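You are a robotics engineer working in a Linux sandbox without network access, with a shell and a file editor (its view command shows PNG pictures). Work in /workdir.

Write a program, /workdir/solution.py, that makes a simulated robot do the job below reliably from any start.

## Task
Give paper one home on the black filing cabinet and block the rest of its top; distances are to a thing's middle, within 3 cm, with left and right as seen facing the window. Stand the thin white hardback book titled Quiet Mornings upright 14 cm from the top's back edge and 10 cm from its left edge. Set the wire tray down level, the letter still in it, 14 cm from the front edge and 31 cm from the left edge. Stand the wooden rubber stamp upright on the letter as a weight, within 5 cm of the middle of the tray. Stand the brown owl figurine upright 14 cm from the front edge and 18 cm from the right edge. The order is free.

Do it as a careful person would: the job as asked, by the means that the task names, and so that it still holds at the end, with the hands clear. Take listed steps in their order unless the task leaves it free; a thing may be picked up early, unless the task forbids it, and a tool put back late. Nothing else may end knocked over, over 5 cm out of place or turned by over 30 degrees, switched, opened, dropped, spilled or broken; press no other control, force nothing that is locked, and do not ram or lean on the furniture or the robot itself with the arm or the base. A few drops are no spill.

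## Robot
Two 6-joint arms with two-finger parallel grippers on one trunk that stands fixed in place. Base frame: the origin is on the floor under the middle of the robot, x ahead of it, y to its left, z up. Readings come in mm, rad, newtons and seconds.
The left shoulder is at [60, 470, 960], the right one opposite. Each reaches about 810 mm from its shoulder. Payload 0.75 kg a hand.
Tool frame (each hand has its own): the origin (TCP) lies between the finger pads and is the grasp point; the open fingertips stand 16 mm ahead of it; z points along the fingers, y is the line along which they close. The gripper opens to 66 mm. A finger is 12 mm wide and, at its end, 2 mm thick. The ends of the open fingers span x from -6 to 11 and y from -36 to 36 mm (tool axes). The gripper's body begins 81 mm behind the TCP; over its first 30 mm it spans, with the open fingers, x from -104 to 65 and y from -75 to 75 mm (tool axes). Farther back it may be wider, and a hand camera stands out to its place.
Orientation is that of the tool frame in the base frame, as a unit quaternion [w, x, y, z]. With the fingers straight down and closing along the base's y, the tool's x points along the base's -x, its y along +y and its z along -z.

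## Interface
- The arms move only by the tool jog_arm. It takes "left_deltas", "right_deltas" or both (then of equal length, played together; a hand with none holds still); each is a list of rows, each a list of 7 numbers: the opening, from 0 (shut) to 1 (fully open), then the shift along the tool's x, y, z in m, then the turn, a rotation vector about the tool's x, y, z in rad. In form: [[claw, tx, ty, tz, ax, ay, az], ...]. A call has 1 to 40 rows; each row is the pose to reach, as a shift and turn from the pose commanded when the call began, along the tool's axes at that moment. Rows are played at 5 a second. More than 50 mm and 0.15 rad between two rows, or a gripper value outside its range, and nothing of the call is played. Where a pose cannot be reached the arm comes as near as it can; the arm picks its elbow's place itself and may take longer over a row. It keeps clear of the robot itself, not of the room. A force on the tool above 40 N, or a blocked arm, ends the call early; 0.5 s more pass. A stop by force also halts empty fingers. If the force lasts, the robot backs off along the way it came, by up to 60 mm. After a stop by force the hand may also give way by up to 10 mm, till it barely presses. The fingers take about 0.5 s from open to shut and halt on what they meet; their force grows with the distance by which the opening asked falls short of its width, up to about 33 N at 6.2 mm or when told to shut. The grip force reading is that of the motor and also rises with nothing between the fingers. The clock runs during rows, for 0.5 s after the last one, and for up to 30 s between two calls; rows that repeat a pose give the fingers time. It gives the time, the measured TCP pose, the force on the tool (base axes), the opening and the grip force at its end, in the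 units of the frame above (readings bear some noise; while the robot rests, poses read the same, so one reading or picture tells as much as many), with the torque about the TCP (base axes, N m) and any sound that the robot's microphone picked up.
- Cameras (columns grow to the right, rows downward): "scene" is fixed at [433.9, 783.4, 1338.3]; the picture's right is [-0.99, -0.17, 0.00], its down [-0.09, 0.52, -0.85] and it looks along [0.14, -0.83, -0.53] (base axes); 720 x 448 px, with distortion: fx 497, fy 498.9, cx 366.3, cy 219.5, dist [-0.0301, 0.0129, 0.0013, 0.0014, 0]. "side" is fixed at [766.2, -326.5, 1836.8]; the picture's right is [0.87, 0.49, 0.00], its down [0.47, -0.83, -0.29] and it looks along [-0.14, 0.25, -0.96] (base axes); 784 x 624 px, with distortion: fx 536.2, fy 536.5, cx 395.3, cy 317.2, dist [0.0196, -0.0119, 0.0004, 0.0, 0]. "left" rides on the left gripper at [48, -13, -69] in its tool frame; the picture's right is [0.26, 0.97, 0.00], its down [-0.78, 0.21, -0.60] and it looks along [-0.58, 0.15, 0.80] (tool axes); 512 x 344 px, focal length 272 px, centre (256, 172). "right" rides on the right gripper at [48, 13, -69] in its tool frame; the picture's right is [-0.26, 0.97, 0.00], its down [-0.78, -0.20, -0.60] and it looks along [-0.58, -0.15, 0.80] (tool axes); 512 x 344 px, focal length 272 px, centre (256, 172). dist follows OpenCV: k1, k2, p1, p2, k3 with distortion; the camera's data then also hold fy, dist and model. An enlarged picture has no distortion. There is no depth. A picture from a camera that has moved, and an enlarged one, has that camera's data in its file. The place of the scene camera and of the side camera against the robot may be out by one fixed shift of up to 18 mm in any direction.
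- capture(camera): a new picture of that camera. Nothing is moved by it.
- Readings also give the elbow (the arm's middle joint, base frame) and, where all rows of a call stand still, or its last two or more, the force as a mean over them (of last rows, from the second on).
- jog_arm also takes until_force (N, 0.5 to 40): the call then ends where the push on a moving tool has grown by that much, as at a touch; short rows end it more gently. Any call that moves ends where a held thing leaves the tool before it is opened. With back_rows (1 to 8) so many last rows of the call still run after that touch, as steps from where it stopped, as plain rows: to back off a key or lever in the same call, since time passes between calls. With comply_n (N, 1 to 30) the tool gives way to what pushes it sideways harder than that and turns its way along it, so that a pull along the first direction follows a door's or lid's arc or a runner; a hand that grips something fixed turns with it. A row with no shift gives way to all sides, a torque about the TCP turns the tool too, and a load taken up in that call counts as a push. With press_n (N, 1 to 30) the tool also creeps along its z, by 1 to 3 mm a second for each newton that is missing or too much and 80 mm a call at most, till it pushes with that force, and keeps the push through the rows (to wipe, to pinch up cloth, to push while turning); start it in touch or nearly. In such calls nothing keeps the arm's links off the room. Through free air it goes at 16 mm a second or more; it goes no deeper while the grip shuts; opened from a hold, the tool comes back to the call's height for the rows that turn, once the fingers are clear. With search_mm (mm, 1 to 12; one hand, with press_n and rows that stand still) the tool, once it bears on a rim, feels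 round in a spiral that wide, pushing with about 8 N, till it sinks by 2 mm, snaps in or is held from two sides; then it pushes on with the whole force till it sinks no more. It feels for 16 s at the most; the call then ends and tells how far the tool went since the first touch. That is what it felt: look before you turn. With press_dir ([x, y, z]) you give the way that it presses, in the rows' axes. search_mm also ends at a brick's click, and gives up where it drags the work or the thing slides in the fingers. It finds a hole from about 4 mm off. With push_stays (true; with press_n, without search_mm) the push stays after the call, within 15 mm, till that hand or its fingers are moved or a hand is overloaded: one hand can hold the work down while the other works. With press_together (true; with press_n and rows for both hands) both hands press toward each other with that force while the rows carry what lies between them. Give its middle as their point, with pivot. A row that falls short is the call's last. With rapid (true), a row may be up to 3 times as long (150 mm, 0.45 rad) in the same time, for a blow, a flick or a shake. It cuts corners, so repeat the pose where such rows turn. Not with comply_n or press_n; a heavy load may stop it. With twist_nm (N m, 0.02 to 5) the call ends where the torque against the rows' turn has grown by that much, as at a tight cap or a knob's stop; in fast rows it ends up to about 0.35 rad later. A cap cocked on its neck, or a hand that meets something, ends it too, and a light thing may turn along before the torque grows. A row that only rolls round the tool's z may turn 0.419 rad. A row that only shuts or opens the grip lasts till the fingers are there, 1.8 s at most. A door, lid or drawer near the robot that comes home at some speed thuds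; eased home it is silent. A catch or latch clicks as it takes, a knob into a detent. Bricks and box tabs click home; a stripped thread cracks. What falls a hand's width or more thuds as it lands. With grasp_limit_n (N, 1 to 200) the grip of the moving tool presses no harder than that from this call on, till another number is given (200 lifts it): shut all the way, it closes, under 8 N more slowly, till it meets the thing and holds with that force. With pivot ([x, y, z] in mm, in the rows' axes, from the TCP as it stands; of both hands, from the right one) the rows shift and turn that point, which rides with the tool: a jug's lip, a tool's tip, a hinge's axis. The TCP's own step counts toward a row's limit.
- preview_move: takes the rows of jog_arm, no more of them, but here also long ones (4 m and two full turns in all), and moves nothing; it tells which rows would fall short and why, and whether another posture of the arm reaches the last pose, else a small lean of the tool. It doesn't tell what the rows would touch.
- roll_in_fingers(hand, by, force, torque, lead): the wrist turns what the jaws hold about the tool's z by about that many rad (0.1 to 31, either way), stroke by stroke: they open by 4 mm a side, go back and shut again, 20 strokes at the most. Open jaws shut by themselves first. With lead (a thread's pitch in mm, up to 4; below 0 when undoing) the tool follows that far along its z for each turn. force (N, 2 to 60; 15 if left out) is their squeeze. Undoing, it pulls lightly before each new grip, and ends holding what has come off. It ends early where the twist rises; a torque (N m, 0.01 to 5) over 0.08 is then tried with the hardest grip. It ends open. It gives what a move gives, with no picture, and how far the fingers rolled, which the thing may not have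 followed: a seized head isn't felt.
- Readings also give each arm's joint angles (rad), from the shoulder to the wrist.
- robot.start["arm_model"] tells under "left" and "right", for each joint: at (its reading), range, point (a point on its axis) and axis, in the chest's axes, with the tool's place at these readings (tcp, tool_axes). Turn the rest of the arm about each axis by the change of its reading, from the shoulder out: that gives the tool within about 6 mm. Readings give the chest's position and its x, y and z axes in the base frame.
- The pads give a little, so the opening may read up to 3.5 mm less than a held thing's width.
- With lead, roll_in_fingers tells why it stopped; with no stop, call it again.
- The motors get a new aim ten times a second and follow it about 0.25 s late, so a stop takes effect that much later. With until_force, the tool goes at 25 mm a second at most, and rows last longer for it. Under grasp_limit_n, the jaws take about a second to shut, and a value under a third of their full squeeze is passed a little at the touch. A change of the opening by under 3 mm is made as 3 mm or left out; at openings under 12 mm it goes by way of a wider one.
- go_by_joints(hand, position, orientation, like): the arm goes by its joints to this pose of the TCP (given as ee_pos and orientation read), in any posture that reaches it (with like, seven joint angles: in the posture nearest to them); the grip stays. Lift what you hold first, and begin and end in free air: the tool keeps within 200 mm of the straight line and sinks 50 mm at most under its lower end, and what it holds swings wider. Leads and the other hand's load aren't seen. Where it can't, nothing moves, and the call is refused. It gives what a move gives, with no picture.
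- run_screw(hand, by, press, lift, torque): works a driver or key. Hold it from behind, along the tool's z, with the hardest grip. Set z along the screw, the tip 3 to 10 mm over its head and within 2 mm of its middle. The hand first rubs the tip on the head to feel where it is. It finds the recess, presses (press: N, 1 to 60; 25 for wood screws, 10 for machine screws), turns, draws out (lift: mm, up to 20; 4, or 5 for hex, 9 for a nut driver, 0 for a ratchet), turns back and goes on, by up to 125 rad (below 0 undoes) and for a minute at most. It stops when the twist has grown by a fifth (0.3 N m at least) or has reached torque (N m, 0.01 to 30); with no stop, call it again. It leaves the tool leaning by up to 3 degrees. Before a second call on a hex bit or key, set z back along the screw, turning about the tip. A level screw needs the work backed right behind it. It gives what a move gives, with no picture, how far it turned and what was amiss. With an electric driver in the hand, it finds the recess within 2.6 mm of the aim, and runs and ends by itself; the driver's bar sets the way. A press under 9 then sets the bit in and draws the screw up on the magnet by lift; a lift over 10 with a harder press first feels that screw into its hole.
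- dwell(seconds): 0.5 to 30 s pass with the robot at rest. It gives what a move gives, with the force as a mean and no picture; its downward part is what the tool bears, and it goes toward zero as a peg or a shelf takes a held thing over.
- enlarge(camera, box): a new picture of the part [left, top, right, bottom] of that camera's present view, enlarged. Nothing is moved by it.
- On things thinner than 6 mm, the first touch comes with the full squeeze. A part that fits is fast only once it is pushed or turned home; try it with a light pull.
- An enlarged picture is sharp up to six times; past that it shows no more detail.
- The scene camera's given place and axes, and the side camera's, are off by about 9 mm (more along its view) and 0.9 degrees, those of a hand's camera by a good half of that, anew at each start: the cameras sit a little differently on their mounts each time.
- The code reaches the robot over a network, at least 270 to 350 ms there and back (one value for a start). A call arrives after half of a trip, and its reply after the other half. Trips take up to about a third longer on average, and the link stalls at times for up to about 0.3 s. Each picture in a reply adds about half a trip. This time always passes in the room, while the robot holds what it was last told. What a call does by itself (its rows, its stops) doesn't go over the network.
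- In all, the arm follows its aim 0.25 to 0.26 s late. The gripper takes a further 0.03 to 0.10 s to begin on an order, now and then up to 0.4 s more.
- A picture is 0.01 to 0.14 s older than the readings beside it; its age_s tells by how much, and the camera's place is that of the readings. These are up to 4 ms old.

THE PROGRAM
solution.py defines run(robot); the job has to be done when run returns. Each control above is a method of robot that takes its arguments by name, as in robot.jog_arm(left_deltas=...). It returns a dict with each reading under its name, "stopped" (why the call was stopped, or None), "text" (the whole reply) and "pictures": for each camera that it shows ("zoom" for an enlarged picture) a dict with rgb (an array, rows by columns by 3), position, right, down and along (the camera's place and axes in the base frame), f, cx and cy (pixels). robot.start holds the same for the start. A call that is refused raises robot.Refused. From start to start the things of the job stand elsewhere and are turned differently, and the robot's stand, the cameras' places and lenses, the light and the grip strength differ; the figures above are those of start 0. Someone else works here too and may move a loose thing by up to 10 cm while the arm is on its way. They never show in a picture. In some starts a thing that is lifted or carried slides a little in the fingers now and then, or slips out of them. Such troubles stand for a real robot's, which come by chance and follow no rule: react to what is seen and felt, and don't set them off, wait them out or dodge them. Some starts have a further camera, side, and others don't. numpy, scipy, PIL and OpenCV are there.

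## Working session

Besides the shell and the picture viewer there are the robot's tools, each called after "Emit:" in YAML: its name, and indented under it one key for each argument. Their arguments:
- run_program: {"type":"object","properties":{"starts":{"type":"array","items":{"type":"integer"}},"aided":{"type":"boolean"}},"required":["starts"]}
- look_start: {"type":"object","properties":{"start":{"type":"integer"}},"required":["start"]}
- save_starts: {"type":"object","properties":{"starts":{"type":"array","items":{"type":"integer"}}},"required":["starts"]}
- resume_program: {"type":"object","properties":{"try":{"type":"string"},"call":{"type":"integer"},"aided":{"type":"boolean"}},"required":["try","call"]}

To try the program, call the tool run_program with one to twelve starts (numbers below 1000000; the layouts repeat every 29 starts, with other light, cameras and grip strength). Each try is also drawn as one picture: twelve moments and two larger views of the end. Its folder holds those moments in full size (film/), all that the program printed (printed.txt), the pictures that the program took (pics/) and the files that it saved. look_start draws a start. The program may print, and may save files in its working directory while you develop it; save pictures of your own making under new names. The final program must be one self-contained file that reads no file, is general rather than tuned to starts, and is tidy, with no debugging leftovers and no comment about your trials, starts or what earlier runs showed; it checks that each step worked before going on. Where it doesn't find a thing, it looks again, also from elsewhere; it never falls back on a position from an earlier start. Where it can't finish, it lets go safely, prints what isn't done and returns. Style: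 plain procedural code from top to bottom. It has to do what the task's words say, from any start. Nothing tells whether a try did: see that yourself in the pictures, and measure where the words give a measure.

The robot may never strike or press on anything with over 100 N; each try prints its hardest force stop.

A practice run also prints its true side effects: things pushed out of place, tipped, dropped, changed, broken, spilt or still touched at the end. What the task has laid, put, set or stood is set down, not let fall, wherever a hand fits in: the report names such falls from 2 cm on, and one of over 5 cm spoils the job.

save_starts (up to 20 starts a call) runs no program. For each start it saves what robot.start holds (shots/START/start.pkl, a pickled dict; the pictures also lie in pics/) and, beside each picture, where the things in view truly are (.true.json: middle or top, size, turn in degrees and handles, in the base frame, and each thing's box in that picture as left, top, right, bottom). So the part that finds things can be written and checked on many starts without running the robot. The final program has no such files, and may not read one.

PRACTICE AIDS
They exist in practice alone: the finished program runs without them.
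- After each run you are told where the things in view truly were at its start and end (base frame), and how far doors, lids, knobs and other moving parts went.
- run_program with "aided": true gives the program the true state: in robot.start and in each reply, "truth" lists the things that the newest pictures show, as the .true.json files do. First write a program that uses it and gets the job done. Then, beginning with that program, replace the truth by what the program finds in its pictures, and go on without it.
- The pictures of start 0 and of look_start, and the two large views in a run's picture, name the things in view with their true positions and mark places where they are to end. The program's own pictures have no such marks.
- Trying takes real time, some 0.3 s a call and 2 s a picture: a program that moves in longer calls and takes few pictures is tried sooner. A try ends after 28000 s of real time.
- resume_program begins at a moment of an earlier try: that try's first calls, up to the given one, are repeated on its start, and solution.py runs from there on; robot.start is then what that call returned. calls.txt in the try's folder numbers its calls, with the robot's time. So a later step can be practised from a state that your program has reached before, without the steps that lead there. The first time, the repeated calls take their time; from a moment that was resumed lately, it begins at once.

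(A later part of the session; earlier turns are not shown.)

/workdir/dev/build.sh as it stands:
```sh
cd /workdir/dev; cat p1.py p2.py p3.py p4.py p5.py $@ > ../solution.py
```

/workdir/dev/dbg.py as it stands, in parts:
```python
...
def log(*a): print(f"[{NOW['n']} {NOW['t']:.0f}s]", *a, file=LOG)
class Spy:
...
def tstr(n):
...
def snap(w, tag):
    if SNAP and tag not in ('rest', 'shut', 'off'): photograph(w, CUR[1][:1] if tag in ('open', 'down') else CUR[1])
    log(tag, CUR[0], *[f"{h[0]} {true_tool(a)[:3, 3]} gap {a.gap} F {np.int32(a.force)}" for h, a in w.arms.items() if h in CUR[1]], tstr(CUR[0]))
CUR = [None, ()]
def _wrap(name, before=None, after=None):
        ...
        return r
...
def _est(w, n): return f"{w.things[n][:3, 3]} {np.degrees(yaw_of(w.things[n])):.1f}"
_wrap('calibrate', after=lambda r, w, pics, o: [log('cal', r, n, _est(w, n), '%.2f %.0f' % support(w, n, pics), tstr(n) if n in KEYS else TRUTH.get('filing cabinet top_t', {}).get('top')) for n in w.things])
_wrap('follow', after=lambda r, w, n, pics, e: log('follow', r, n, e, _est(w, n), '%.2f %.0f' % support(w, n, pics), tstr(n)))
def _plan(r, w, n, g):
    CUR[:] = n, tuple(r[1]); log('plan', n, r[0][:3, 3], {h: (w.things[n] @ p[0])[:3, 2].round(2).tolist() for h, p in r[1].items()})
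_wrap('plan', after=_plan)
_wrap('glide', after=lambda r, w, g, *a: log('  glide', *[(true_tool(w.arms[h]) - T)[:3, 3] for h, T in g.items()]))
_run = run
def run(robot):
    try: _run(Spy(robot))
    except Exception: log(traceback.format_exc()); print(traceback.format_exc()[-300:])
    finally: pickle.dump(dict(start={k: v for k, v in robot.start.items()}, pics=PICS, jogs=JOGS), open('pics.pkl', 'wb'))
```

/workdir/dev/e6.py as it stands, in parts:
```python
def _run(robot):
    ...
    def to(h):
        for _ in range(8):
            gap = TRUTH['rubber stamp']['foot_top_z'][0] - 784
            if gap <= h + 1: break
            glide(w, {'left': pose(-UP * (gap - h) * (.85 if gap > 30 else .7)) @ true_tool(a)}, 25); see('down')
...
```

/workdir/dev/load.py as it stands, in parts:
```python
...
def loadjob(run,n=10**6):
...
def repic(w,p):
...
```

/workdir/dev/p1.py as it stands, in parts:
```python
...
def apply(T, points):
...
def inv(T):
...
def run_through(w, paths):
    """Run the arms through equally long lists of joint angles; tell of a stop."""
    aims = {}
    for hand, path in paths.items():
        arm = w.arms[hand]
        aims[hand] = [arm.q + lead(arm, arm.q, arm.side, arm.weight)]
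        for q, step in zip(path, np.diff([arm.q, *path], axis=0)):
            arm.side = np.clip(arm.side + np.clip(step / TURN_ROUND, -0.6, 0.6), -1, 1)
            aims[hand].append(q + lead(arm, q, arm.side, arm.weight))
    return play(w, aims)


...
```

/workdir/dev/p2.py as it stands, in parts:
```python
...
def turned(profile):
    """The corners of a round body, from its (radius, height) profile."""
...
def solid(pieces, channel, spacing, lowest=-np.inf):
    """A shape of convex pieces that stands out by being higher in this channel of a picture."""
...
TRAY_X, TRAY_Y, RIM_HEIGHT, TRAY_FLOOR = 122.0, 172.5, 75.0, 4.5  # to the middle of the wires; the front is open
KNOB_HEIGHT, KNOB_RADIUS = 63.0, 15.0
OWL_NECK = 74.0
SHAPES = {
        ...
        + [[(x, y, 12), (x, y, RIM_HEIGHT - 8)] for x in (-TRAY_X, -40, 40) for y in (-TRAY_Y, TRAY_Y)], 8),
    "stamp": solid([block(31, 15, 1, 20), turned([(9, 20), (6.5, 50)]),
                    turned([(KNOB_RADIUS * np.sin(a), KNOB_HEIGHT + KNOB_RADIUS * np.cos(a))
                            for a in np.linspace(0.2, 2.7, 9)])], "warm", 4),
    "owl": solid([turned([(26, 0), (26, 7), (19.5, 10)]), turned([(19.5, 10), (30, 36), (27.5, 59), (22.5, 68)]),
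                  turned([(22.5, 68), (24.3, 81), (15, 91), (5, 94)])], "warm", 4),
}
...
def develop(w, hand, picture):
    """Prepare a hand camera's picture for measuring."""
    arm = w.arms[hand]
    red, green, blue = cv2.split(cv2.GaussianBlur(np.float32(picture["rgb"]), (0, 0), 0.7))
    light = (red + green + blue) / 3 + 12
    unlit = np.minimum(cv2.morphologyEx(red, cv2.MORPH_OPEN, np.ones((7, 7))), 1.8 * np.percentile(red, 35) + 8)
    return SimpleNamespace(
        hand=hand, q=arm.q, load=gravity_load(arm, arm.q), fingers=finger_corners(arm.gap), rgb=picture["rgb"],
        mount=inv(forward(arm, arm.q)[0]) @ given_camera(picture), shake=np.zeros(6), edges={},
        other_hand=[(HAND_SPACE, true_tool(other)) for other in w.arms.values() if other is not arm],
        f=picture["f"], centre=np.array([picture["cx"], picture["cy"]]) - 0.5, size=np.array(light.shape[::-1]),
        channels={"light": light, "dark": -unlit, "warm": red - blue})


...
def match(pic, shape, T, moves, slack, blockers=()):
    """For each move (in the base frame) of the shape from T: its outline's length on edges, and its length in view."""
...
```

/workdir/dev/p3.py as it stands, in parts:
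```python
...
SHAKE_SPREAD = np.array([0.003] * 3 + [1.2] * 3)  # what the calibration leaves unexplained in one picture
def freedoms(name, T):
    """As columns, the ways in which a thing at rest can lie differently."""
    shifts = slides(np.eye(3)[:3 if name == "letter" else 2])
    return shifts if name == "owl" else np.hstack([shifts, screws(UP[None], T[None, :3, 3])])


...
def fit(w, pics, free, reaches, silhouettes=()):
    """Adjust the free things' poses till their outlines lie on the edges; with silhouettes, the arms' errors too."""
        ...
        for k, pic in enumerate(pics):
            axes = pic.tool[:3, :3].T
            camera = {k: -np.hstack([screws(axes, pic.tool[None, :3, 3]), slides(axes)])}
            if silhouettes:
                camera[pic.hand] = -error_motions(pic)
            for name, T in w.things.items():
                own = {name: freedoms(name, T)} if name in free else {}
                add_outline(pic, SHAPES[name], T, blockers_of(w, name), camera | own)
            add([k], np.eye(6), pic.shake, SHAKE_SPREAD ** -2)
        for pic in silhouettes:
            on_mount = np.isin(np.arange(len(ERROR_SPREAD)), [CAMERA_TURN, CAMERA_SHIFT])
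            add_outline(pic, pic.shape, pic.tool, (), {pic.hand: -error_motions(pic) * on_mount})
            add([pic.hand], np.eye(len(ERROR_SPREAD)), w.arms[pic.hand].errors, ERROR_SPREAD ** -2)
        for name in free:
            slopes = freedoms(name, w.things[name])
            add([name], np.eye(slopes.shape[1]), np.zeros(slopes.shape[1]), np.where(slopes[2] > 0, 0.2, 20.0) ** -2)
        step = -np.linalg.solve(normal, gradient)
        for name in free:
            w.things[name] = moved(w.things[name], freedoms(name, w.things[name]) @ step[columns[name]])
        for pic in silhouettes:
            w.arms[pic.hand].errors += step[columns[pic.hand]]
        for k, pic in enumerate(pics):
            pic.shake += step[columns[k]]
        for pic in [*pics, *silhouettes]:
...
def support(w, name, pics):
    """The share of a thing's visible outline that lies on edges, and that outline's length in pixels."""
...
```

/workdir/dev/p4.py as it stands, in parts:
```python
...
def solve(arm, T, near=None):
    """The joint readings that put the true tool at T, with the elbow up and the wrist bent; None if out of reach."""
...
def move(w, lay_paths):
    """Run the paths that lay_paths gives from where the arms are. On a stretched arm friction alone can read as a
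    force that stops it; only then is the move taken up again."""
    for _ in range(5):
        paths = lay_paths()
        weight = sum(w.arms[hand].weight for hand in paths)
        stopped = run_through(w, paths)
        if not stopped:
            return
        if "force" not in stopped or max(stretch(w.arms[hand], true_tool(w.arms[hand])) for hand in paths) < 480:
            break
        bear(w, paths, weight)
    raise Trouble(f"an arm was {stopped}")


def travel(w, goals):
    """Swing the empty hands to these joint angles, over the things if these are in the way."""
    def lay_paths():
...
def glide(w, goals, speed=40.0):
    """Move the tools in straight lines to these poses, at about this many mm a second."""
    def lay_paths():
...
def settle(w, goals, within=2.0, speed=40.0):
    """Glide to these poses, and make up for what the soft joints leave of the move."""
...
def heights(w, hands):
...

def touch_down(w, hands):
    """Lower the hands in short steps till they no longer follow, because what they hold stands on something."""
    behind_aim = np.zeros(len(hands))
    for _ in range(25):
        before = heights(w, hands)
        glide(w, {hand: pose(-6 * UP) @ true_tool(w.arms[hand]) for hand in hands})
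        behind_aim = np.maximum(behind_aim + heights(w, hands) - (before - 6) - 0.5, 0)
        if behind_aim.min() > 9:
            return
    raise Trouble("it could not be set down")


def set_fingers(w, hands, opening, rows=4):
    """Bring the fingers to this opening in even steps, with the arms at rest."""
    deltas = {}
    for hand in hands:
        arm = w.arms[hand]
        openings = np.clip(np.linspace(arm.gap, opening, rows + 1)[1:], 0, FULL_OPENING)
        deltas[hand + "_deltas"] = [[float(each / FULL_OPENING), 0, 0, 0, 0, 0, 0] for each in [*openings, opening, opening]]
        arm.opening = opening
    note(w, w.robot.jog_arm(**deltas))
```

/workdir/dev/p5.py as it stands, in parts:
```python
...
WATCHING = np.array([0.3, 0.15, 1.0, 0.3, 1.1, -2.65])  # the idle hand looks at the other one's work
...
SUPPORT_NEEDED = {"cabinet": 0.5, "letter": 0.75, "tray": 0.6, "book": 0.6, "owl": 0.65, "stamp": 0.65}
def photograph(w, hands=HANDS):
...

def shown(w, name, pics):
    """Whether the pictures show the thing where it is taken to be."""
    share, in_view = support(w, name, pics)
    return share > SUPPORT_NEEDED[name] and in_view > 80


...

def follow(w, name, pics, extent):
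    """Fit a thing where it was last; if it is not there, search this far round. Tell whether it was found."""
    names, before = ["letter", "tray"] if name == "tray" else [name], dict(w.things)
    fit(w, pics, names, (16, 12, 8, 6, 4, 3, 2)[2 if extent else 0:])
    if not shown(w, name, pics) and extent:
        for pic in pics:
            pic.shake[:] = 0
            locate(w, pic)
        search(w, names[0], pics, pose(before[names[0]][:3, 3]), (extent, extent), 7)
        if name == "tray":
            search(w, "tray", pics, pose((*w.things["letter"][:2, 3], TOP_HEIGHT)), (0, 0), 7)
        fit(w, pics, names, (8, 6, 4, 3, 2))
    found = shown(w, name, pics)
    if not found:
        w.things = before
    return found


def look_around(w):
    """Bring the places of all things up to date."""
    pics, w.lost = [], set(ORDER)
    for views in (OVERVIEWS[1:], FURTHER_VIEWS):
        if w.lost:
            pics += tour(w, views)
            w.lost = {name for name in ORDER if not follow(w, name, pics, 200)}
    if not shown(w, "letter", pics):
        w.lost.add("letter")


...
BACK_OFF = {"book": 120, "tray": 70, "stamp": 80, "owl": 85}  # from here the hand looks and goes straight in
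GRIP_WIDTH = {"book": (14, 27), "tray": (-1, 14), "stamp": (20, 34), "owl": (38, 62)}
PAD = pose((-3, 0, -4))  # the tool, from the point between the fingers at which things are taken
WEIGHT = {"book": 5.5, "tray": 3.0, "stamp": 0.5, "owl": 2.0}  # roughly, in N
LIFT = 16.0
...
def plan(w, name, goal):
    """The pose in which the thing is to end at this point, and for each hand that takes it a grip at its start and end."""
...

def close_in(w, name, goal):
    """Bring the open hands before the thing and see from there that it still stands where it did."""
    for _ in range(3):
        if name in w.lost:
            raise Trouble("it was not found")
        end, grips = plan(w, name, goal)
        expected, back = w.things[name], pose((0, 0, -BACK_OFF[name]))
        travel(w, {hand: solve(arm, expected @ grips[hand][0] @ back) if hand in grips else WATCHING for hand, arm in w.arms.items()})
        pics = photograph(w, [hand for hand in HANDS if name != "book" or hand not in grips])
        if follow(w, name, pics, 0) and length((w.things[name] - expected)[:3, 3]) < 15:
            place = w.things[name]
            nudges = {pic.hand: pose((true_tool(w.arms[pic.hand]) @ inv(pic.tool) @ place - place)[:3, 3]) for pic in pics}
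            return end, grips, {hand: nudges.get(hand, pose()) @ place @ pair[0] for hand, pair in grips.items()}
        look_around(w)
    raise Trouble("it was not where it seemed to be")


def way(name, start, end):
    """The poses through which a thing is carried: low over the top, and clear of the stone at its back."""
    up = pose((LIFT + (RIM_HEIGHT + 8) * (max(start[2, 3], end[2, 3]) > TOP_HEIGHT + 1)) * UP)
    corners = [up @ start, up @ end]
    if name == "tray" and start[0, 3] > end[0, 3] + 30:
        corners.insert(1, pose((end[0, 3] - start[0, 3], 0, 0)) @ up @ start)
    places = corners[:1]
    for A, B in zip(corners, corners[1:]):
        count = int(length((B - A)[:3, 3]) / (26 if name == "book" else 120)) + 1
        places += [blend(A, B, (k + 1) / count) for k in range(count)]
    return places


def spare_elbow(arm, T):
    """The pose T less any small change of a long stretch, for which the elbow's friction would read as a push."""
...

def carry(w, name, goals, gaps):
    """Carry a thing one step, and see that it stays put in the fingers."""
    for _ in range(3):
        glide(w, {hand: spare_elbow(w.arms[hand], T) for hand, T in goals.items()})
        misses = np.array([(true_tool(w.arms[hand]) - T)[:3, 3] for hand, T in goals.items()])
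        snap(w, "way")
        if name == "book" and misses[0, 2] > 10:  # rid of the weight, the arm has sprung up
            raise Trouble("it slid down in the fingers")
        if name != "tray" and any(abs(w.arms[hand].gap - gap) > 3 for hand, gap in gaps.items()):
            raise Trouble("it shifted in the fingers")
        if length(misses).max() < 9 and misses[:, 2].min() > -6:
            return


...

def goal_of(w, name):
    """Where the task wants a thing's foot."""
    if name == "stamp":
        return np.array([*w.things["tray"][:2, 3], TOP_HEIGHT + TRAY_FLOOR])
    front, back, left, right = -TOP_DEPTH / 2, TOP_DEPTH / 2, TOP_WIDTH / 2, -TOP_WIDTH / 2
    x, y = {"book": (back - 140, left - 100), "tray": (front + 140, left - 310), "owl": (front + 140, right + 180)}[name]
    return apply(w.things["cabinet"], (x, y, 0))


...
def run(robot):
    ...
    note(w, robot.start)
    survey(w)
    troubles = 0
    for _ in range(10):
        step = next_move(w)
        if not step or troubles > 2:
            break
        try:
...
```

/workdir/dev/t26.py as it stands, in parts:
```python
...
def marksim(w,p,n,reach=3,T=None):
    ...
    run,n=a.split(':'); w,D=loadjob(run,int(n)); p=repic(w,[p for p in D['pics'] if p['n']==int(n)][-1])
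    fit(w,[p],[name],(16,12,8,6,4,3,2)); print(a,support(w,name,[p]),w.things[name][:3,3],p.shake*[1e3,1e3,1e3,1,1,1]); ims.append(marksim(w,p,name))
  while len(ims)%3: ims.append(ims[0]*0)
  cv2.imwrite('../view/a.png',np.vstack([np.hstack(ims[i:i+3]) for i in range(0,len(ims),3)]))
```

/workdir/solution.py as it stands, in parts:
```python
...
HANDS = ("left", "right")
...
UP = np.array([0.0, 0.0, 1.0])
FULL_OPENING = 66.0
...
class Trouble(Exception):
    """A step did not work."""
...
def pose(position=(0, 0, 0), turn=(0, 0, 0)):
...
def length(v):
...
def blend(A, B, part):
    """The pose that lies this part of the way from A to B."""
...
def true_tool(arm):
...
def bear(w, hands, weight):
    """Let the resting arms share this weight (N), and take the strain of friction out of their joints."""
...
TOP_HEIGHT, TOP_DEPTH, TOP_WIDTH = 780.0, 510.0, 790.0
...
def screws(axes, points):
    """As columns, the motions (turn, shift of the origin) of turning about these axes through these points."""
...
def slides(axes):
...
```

View /workdir/view/a.png

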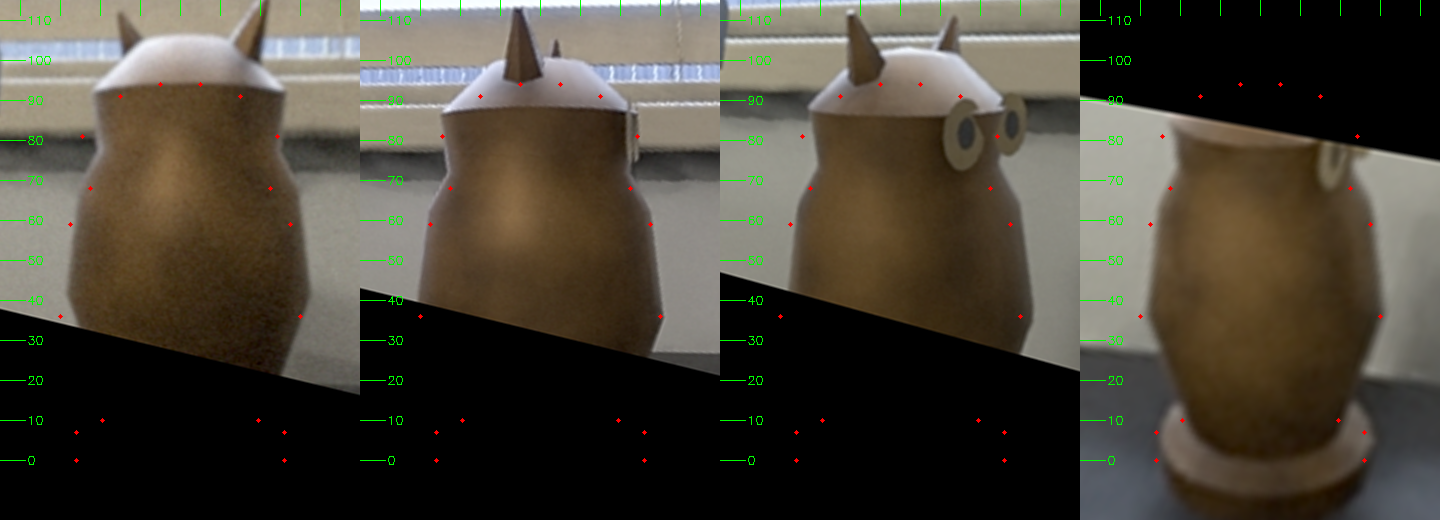

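```bash
cd /workdir/dev; python - <<'E'
s=open('p2.py').read()
s=s.replace('''    "owl": solid([turned([(26, 0), (26, 7), (19.5, 10)]), turned([(19.5, 10), (30, 36), (27.5, 59), (22.5, 68)]),
                  turned([(22.5, 68), (24.3, 81), (15, 91), (5, 94)])], "warm", 4),''','''    "owl": solid([turned([(26, 0), (26, 7), (20, 9)]), turned([(18.5, 5), (30, 37), (27.5, 62), (20.5, 77)]),
                  turned([(21.8, 69), (24, 87.5), (13, 99), (3, 102)])], "warm", 4),''')
s=s.replace("turned([(9, 20), (6.5, 50)])","turned([(9.3, 16), (6.2, 54)])").replace("OWL_NECK = 74.0","OWL_NECK = 78.0")
s=s.replace("shake=np.zeros(6), edges={},","shake=np.zeros(6), doubt=1.0, edges={},")
open('p2.py','w').write(s)
s=open('p3.py').read()
s=s.replace("pic.shake, SHAKE_SPREAD ** -2)","pic.shake, (pic.doubt * SHAKE_SPREAD) ** -2)")
open('p3.py','w').write(s)
s=open('p1.py').read()
s=s.replace('''-0.6, 0.6), -1, 1)
''','''-0.6, 0.6), -1, 1)
            if abs(path[-1][2] - arm.q[2]) < 0.003:  # the friction of both then reads as the least force
                arm.side[2] = arm.side[1]
''')
open('p1.py','w').write(s)
s=open('t26.py').read()
s=s.replace("    fit(w,[p]","    p.doubt=2.5; fit(w,[p]")
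open('t26.py','w').write(s)
E
python t26.py owl 016_start3:271 016_start13:329 016_start12:245 016_start12:249 014_start12:213 016_start0:244 016_start0:248 016_start0:249 016_start0:250 2>&1 | tail -12; grep "at owl" ../runs/016_start0/log.txt
```

```text
016_start3:271 (np.float64(0.6248364105383704), np.float64(334.66455737574796)) [ 797.68 -215.58  780.  ] [-0.03  2.19 -0.8   2.94  0.1   0.5 ]
016_start13:329 (np.float64(0.7061979024415476), np.float64(308.7466715339088)) [ 790.5  -216.46  780.  ] [ 2.04 -4.07 -1.67 -1.79 -0.97 -0.04]
016_start12:245 (np.float64(0.8583041395096163), np.float64(416.96514656160224)) [ 799.99 -323.68  780.  ] [-0.42  2.26  0.61  1.42  0.53  2.88]
016_start12:249 (np.float64(0.827805227939391), np.float64(516.064371630775)) [ 799.84 -323.15  780.  ] [-3.05 -4.54 -0.52  1.12 -0.49  4.67]
014_start12:213 (np.float64(0.6887236906842796), np.float64(293.83879645322975)) [ 805.26 -322.41  780.  ] [-0.14 -0.18  0.15 -0.79  0.01 -0.4 ]
016_start0:244 (np.float64(0.9201307828804007), np.float64(397.2345606935388)) [ 723.49 -369.84  780.  ] [ 3.97 -2.99  8.87  0.4   1.6  -0.99]
016_start0:248 (np.float64(0.8199544748190329), np.float64(448.8862158256112)) [ 722.47 -370.86  780.  ] [ 2.23  1.11  2.61 -0.77  1.55 -0.39]
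Traceback (most recent call last):
  File "/workdir/dev/t26.py", line 13, in <module>
    run,n=a.split(':'); w,D=loadjob(run,int(n)); p=repic(w,[p for p in D['pics'] if p['n']==int(n)][-1])
                                                           ~~~~~~~~~~~~~~~~~~~~~~~~~~~~~~~~~~~~~~~~^^^^
IndexError: list index out of range
[248 586s] at owl r [ 718.9 -369.   857.4] gap 66.1 F [-2  0  0] @248 [ 720 -368  831] yaw -86.0 z [780 882] tilt 0
```

```bash
cd /workdir/dev; python t26.py owl 016_start3:271 016_start13:329 016_start12:245 016_start12:249 014_start12:213 016_start0:244 >/dev/null
```

```text
(no output)
```

View /workdir/view/a.png

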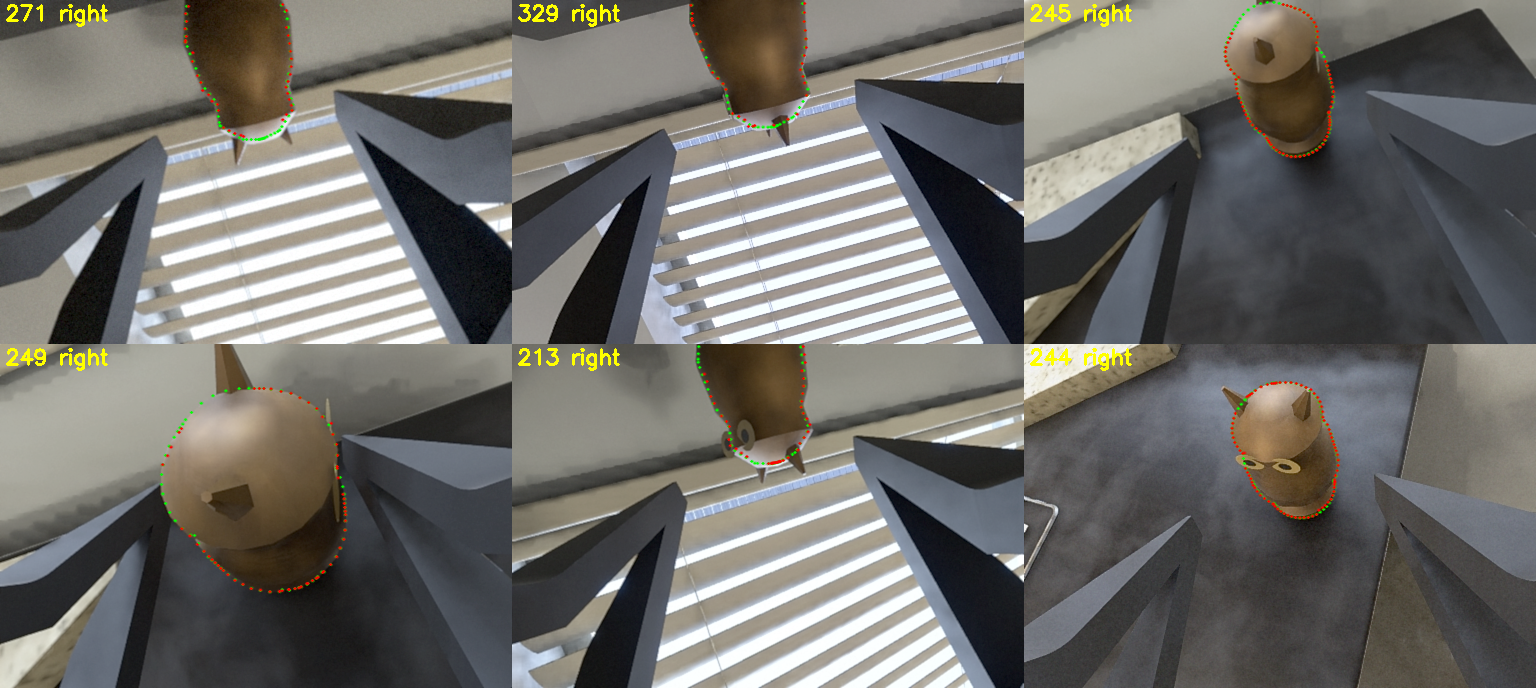

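```bash
cd /workdir/dev; cat > t28.py <<'E'
from t26 import *
import re
ims=[]
for run in sys.argv[1:]:
  for l in open(f'../runs/{run}/log.txt'):
    m=re.match(r'\[(\d+) \d+s\] at (\w+)',l)
    if not m or m[2]=='book': continue
    n=int(m[1]); name=m[2]; w,D=loadjob(run,n); pics=[repic(w,p) for p in D['pics'] if p['n']==n]
    for p in pics: p.doubt=2.5
    b=w.things[name]; fit(w,pics,['letter','tray'] if name=='tray' else [name],(16,12,8,6,4,3,2))
    print(run,n,name,'%.2f %.0f'%support(w,name,pics),(w.things[name]-b)[:2,3],*[apply(inv(p.tool)@w.things[name],{'stamp':(0,0,63),'owl':(0,0,78),'tray':(4,TRAY_Y*(1 if p.hand=='left' else -1),75)}[name]).round(0) for p in pics])
    ims+=[marksim(w,p,name) for p in pics]
ims=ims[:9]
while len(ims)%3: ims.append(ims[0]*0)
cv2.imwrite('../view/a.png',np.vstack([np.hstack(ims[i:i+3]) for i in range(0,len(ims),3)]))
E
python t28.py 016_start0 016_start3 016_start12 016_start13
```

```text
016_start0 32 stamp 0.88 469 [-1.99  0.4 ] [ 2. -0.  2.]
016_start0 172 tray 0.72 1219 [-0.5  -0.79] [5. 4. 7.] [ 3. -1.  5.]
016_start0 213 stamp 0.78 426 [ 1.96 -0.24] [ 6. -0.  4.]
016_start0 248 owl 0.82 449 [-1.07 -1.08] [3. 2. 2.]
016_start3 34 stamp 0.97 509 [0.79 0.27] [0. 1. 4.]
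016_start3 118 tray 0.84 1024 [-3.98  0.51] [9. 1. 0.] [ 7. -0.  2.]
016_start3 160 stamp 1.00 425 [-1.15 -1.39] [ 5. -2.  1.]
016_start12 32 stamp 0.96 450 [-0.71 -1.31] [3. 2. 2.]
016_start12 178 tray 0.80 1028 [-2.22 -2.54] [ 5. -2.  2.] [5. 1. 3.]
016_start12 215 stamp 0.95 454 [-1.51 -1.23] [ 3. -1.  0.]
016_start12 249 owl 0.83 516 [ 0.36 -0.24] [11.  1. -3.]
016_start13 31 stamp 0.93 606 [-1.24  0.2 ] [3. 0. 2.]
016_start13 127 tray 0.72 1171 [-1.17  1.75] [10.  3.  5.] [ 8.  1. -1.]
016_start13 168 stamp 0.74 596 [2.49 0.25] [ 8. -0.  5.]
```

View /workdir/view/a.png

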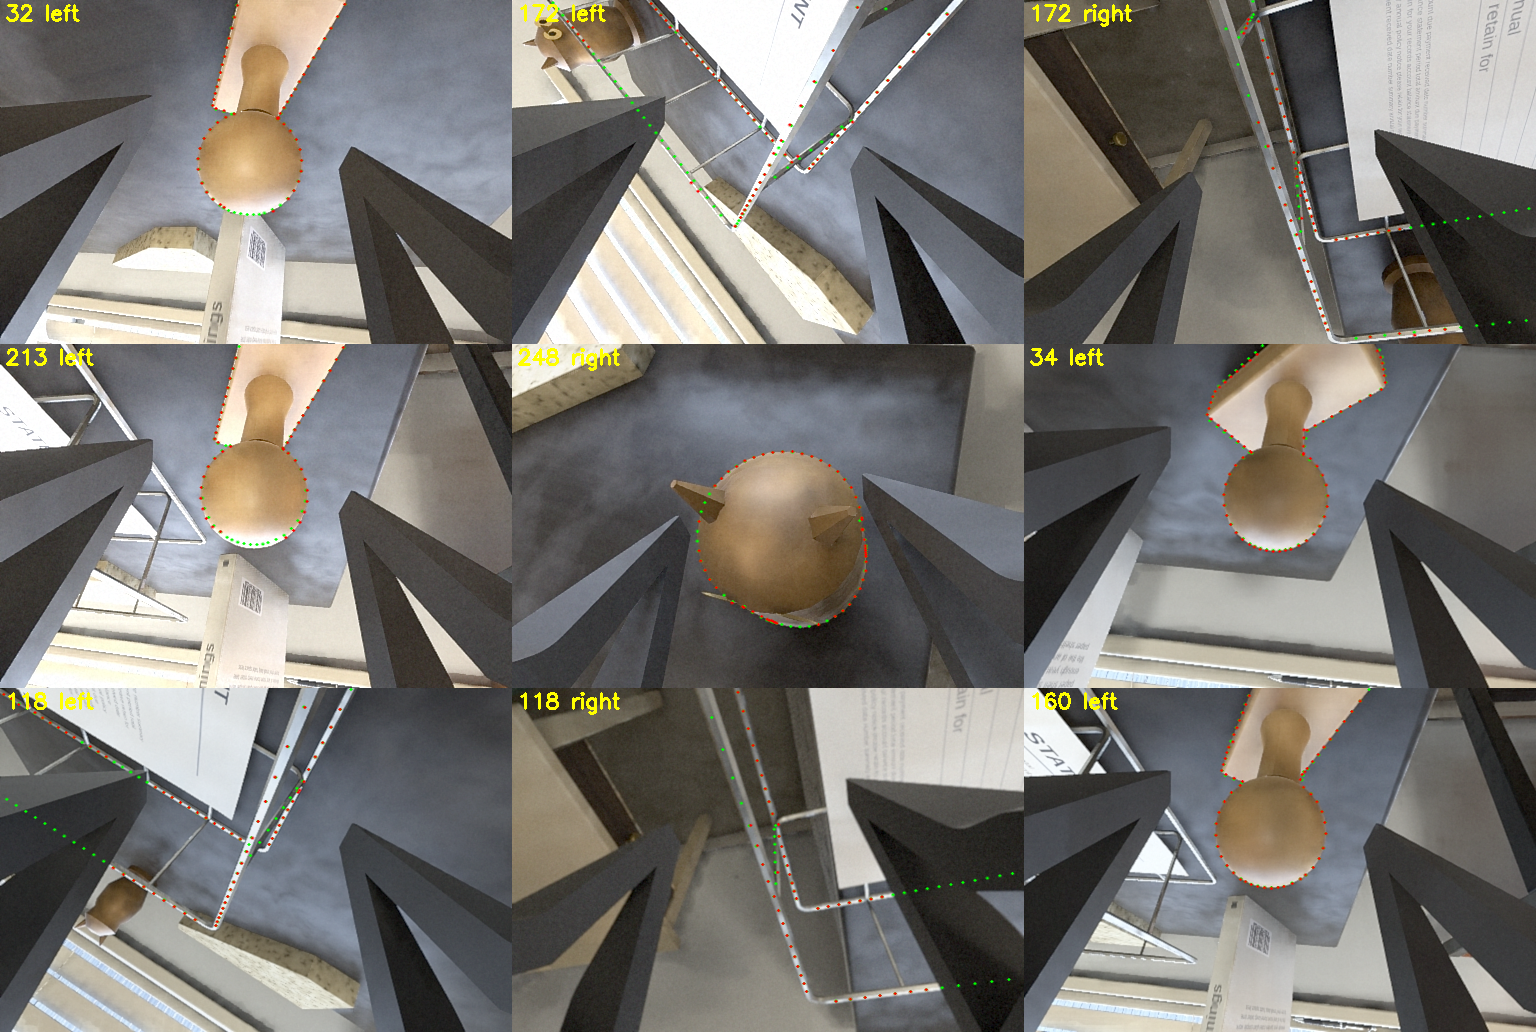

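```bash
cd /workdir/dev; python - <<'E'
s=open('p3.py').read()
s=s.replace('''    """As columns, the ways in which a thing at rest can lie differently."""
''','''    """As columns, the ways in which a thing can lie differently: on a level top, or any way if it is in the air."""
    if name != "letter" and T[2, 3] > TOP_HEIGHT + 10:
        return np.hstack([slides(np.eye(3)), screws(np.eye(3), T[None, :3, 3])])
''')
s=s.replace("np.where(slopes[2] > 0, 0.2, 20.0)","np.where(slopes[:3].any(axis=0), 0.2, 20.0)")
open('p3.py','w').write(s)
s=open('p4.py').read()
a=s.index('def touch_down'); b=s.index('def set_fingers')
s=s[:a]+'''def touch_down(w, hands, drop):
    """Lower the hands by about this much in short steps, till what they hold stands and they no longer follow."""
    standing, behind_aim = heights(w, hands) - drop, np.zeros(len(hands))
    for _ in range(25):
        before = heights(w, hands)
        if (before - standing).max() < -4 or np.all(behind_aim > 9 + 2 * np.maximum(before - standing - 3, 0)):
            break
        glide(w, {hand: pose(-6 * UP) @ true_tool(w.arms[hand]) for hand in hands})
        behind_aim = np.maximum(behind_aim + heights(w, hands) - (before - 6), 0)


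'''+s[b:]
s=s.replace("    for _ in range(5):\n        paths = lay_paths()","    for _ in range(8):\n        paths = lay_paths()")
open('p4.py','w').write(s)
s=open('p5.py').read()
s=s.replace('''def shown(w, name, pics):
    """Whether the pictures show the thing where it is taken to be."""
    share, in_view = support(w, name, pics)
    return share > SUPPORT_NEEDED[name] and in_view > 80''','''def shown(w, name, pics, strictness=1.0):
    """Whether the pictures show the thing where it is taken to be."""
    share, in_view = support(w, name, pics)
    return share > strictness * SUPPORT_NEEDED[name] and in_view > 80''')
s=s.replace("(16, 12, 8, 6, 4, 3, 2)[2 if extent else 0:])","(8, 6, 4, 3, 2))").replace("if not shown(w, name, pics) and extent:","if not shown(w, name, pics):").replace("def follow(w, name, pics, extent):","def follow(w, name, pics):").replace("search this far round","search round about").replace("(extent, extent), 7)","(200, 200), 7)").replace("follow(w, name, pics, 200)","follow(w, name, pics)")
s=s.replace('"book": 5.5','"book": 7.0')
a=s.index('def close_in'); b=s.index('def way(')
s=s[:a]+'''def look_closely(w, name, hands):
    """Fit a thing that these hands are at. Gives, for each hand, where that hand's own readings would put it;
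    None if it is not where it was taken to be."""
    before = dict(w.things)
    pics = photograph(w, [hand for hand in HANDS if name != "book" or hand not in hands])  # the book fills its hand's view
    for pic in pics:
        pic.doubt = 2.5 if pic.hand in hands else 1.0
    fit(w, pics, ["letter", "tray"] if name == "tray" else [name], (16, 12, 8, 6, 4, 3, 2))
    place = w.things[name]
    if not shown(w, name, pics, 0.75) or length((place - before[name])[:3, 3]) > 18:
        w.things = before
        return None
    seen = {pic.hand: true_tool(w.arms[pic.hand]) @ inv(pic.tool) @ place for pic in pics}
    return {hand: pose((seen.get(hand, place) - place)[:3, 3]) @ place for hand in hands}


def close_in(w, name, grips):
    """Bring the open fingers round the thing, looking on the way that it still stands where it did."""
    for distances in ((BACK_OFF[name], 0), (0,)):
        seen = look_closely(w, name, grips)
        if not seen:
            raise Trouble("it was not where it had been seen")
        for back in distances:
            settle(w, {hand: seen[hand] @ pair[0] @ pose((0, 0, -back)) for hand, pair in grips.items()}, PLAY[name])
    bear(w, grips, 0.0)


'''+s[b:]
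s=s.replace('PAD = pose(','PLAY = {"book": 6.0, "tray": 4.0, "stamp": 3.0, "owl": 3.5}  # how far off its grip a hand may be\nPAD = pose(')
a=s.index('def carry('); b=s.index('def goal_of')
s=s[:a]+'''def carry_to(w, name, goals, gaps):
    """Carry a thing one step, and feel that it stays put in the fingers."""
    for _ in range(5):
        glide(w, {hand: spare_elbow(w.arms[hand], T) for hand, T in goals.items()})
        misses = np.array([(true_tool(w.arms[hand]) - T)[:3, 3] for hand, T in goals.items()])
        snap(w, "way")
        if name == "book" and misses[0, 2] > 11:  # rid of the weight, the arm has sprung up
            stand_straight(w, name, goals)
            raise Trouble("it slid down in the fingers")
        if name != "tray" and any(abs(w.arms[hand].gap - gap) > 6 for hand, gap in gaps.items()):
            raise Trouble("it slipped from the fingers")
        if length(misses).max() < 10 and misses[:, 2].min() > -6:
            return


def stand_straight(w, name, hands):
    """Lift a thing that has slid down onto the top, so that it hangs straight again, and set it down there."""
    resting = heights(w, hands)
    for hand in hands:
        w.arms[hand].weight = 0.0
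    bear(w, hands, WEIGHT[name])
    for _ in range(4):
        if (heights(w, hands) - resting).min() < 8:
            glide(w, {hand: pose(10 * UP) @ true_tool(w.arms[hand]) for hand in hands})
    snap(w, "relift")
    touch_down(w, hands, (heights(w, hands) - resting).mean())


def hover_on_letter(w, hand, tool, end):
    """Bring the stamp upright to just over the letter; pressed on at a slant, it would drive the paper from under it."""
    arm = w.arms[hand]
    glide(w, {hand: pose(30 * UP) @ tool})
    w.things["stamp"] = true_tool(arm) @ inv(tool) @ end
    seen = look_closely(w, "stamp", [hand])
    snap(w, "near")
    if seen:
        tool = end @ inv(seen[hand]) @ true_tool(arm)
    for height in (16, 10, 6) if seen else (20, 12):
        if (true_tool(arm) - tool)[2, 3] > height + 1:
            glide(w, {hand: pose(height * UP) @ tool})


def carry(w, name, grips, end):
    """Take the thing between the fingers to the end pose and set it down; if that fails, set it down where it is."""
    start = w.things[name]
    set_fingers(w, grips, 0.0)
    snap(w, "shut")
    gaps = {hand: w.arms[hand].gap for hand in grips}
    if not all(GRIP_WIDTH[name][0] < gap < GRIP_WIDTH[name][1] for gap in gaps.values()):
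        raise Trouble("the fingers did not shut on it")
    slips = {hand: inv(start @ pair[0]) @ true_tool(w.arms[hand]) for hand, pair in grips.items()}
    standing = heights(w, grips)

    def tools(place):
        part = length((place - start)[:2, 3]) / (length((place - start)[:2, 3]) + length((place - end)[:2, 3]))
        return {hand: place @ blend(*pair, part) @ slips[hand] for hand, pair in grips.items()}

    bear(w, grips, WEIGHT[name])
    for place in way(name, start, end):
        try:
            carry_to(w, name, tools(place), gaps)
        except Trouble as trouble:
            if "force" in str(trouble) or "reach" in str(trouble):
                touch_down(w, grips, (heights(w, grips) - standing).mean())
            raise
        for each in ["letter", "tray"] if name == "tray" else [name]:
            w.things[each] = pose((TOP_HEIGHT - place[2, 3]) * UP) @ place @ inv(w.things[name]) @ w.things[each]
    if end[2, 3] > TOP_HEIGHT + 1:
        hover_on_letter(w, *tools(end).popitem(), end)
    else:
        touch_down(w, grips, np.mean([(true_tool(w.arms[hand]) - T)[2, 3] for hand, T in tools(end).items()]))
    snap(w, "down")
    w.things[name] = end


def move_thing(w, name, goal):
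    """Take a thing, stand it with its foot's middle at the goal, and draw the hands back."""
    if name in w.lost:
        raise Trouble("it was not found")
    end, grips = plan(w, name, goal)
    back = pose((0, 0, -BACK_OFF[name]))
    travel(w, {hand: solve(arm, w.things[name] @ grips[hand][0] @ back) if hand in grips else WATCHING for hand, arm in w.arms.items()})
    outside = {hand: true_tool(w.arms[hand]) for hand in grips}
    try:
        close_in(w, name, grips)
        carry(w, name, grips, end)
    finally:
        if any(length((true_tool(w.arms[hand]) - T)[:3, 3]) > 10 for hand, T in outside.items()):
            bear(w, grips, 0.0)
            set_fingers(w, grips, FULL_OPENING, 8)
            snap(w, "open")
            glide(w, {hand: true_tool(w.arms[hand]) @ back for hand in grips})


'''+s[b:]
s=s.replace("troubles > 2","troubles > 3").replace("for _ in range(10):\n        step","for _ in range(12):\n        step")
open('p5.py','w').write(s)
s=open('dbg.py').read()
s=s.replace("after=lambda r, w, n, pics, e: log('follow', r, n, e,","after=lambda r, w, n, pics: log('follow', r, n, 200,")
s=s.replace("_wrap('plan',","""_wrap('shown', after=lambda r, w, n, pics, s=1: s < 1 and log('close', r, n, _est(w, n), 'tilt %.1f' % np.degrees(np.arccos(min(1, w.things[n][2, 2]))), '%.2f %.0f' % support(w, n, pics), *[p.shake[3:] for p in pics], tstr(n)))
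_wrap('plan',""")
s=s.replace("if SNAP and tag not in ('rest', 'shut', 'off'): photograph(w, CUR[1][:1] if tag in ('open', 'down') else CUR[1])","if SNAP and tag not in ('rest', 'shut', 'off', 'near'): photograph(w, ['right'] if CUR[0] == 'book' else CUR[1][:1])")
s=s.replace("    try: _run(Spy(robot))","    global print\n    _p = print; print = lambda *a, **k: (_p(*a, **k) if k else (_p(str(a[0])[:60], *a[1:]), log('PRINT', *a)))\n    try: _run(Spy(robot))").replace("    global print\n    _p = print;","    global print\n    import builtins; _p = builtins.print;")
open('dbg.py','w').write(s)
E
sh build.sh dbg.py; python -c "
import ast;ast.parse(open('../solution.py').read())"; python -m pyflakes ../solution.py 2>&1 | head
```

```text
python3.13: No module named pyflakes
```

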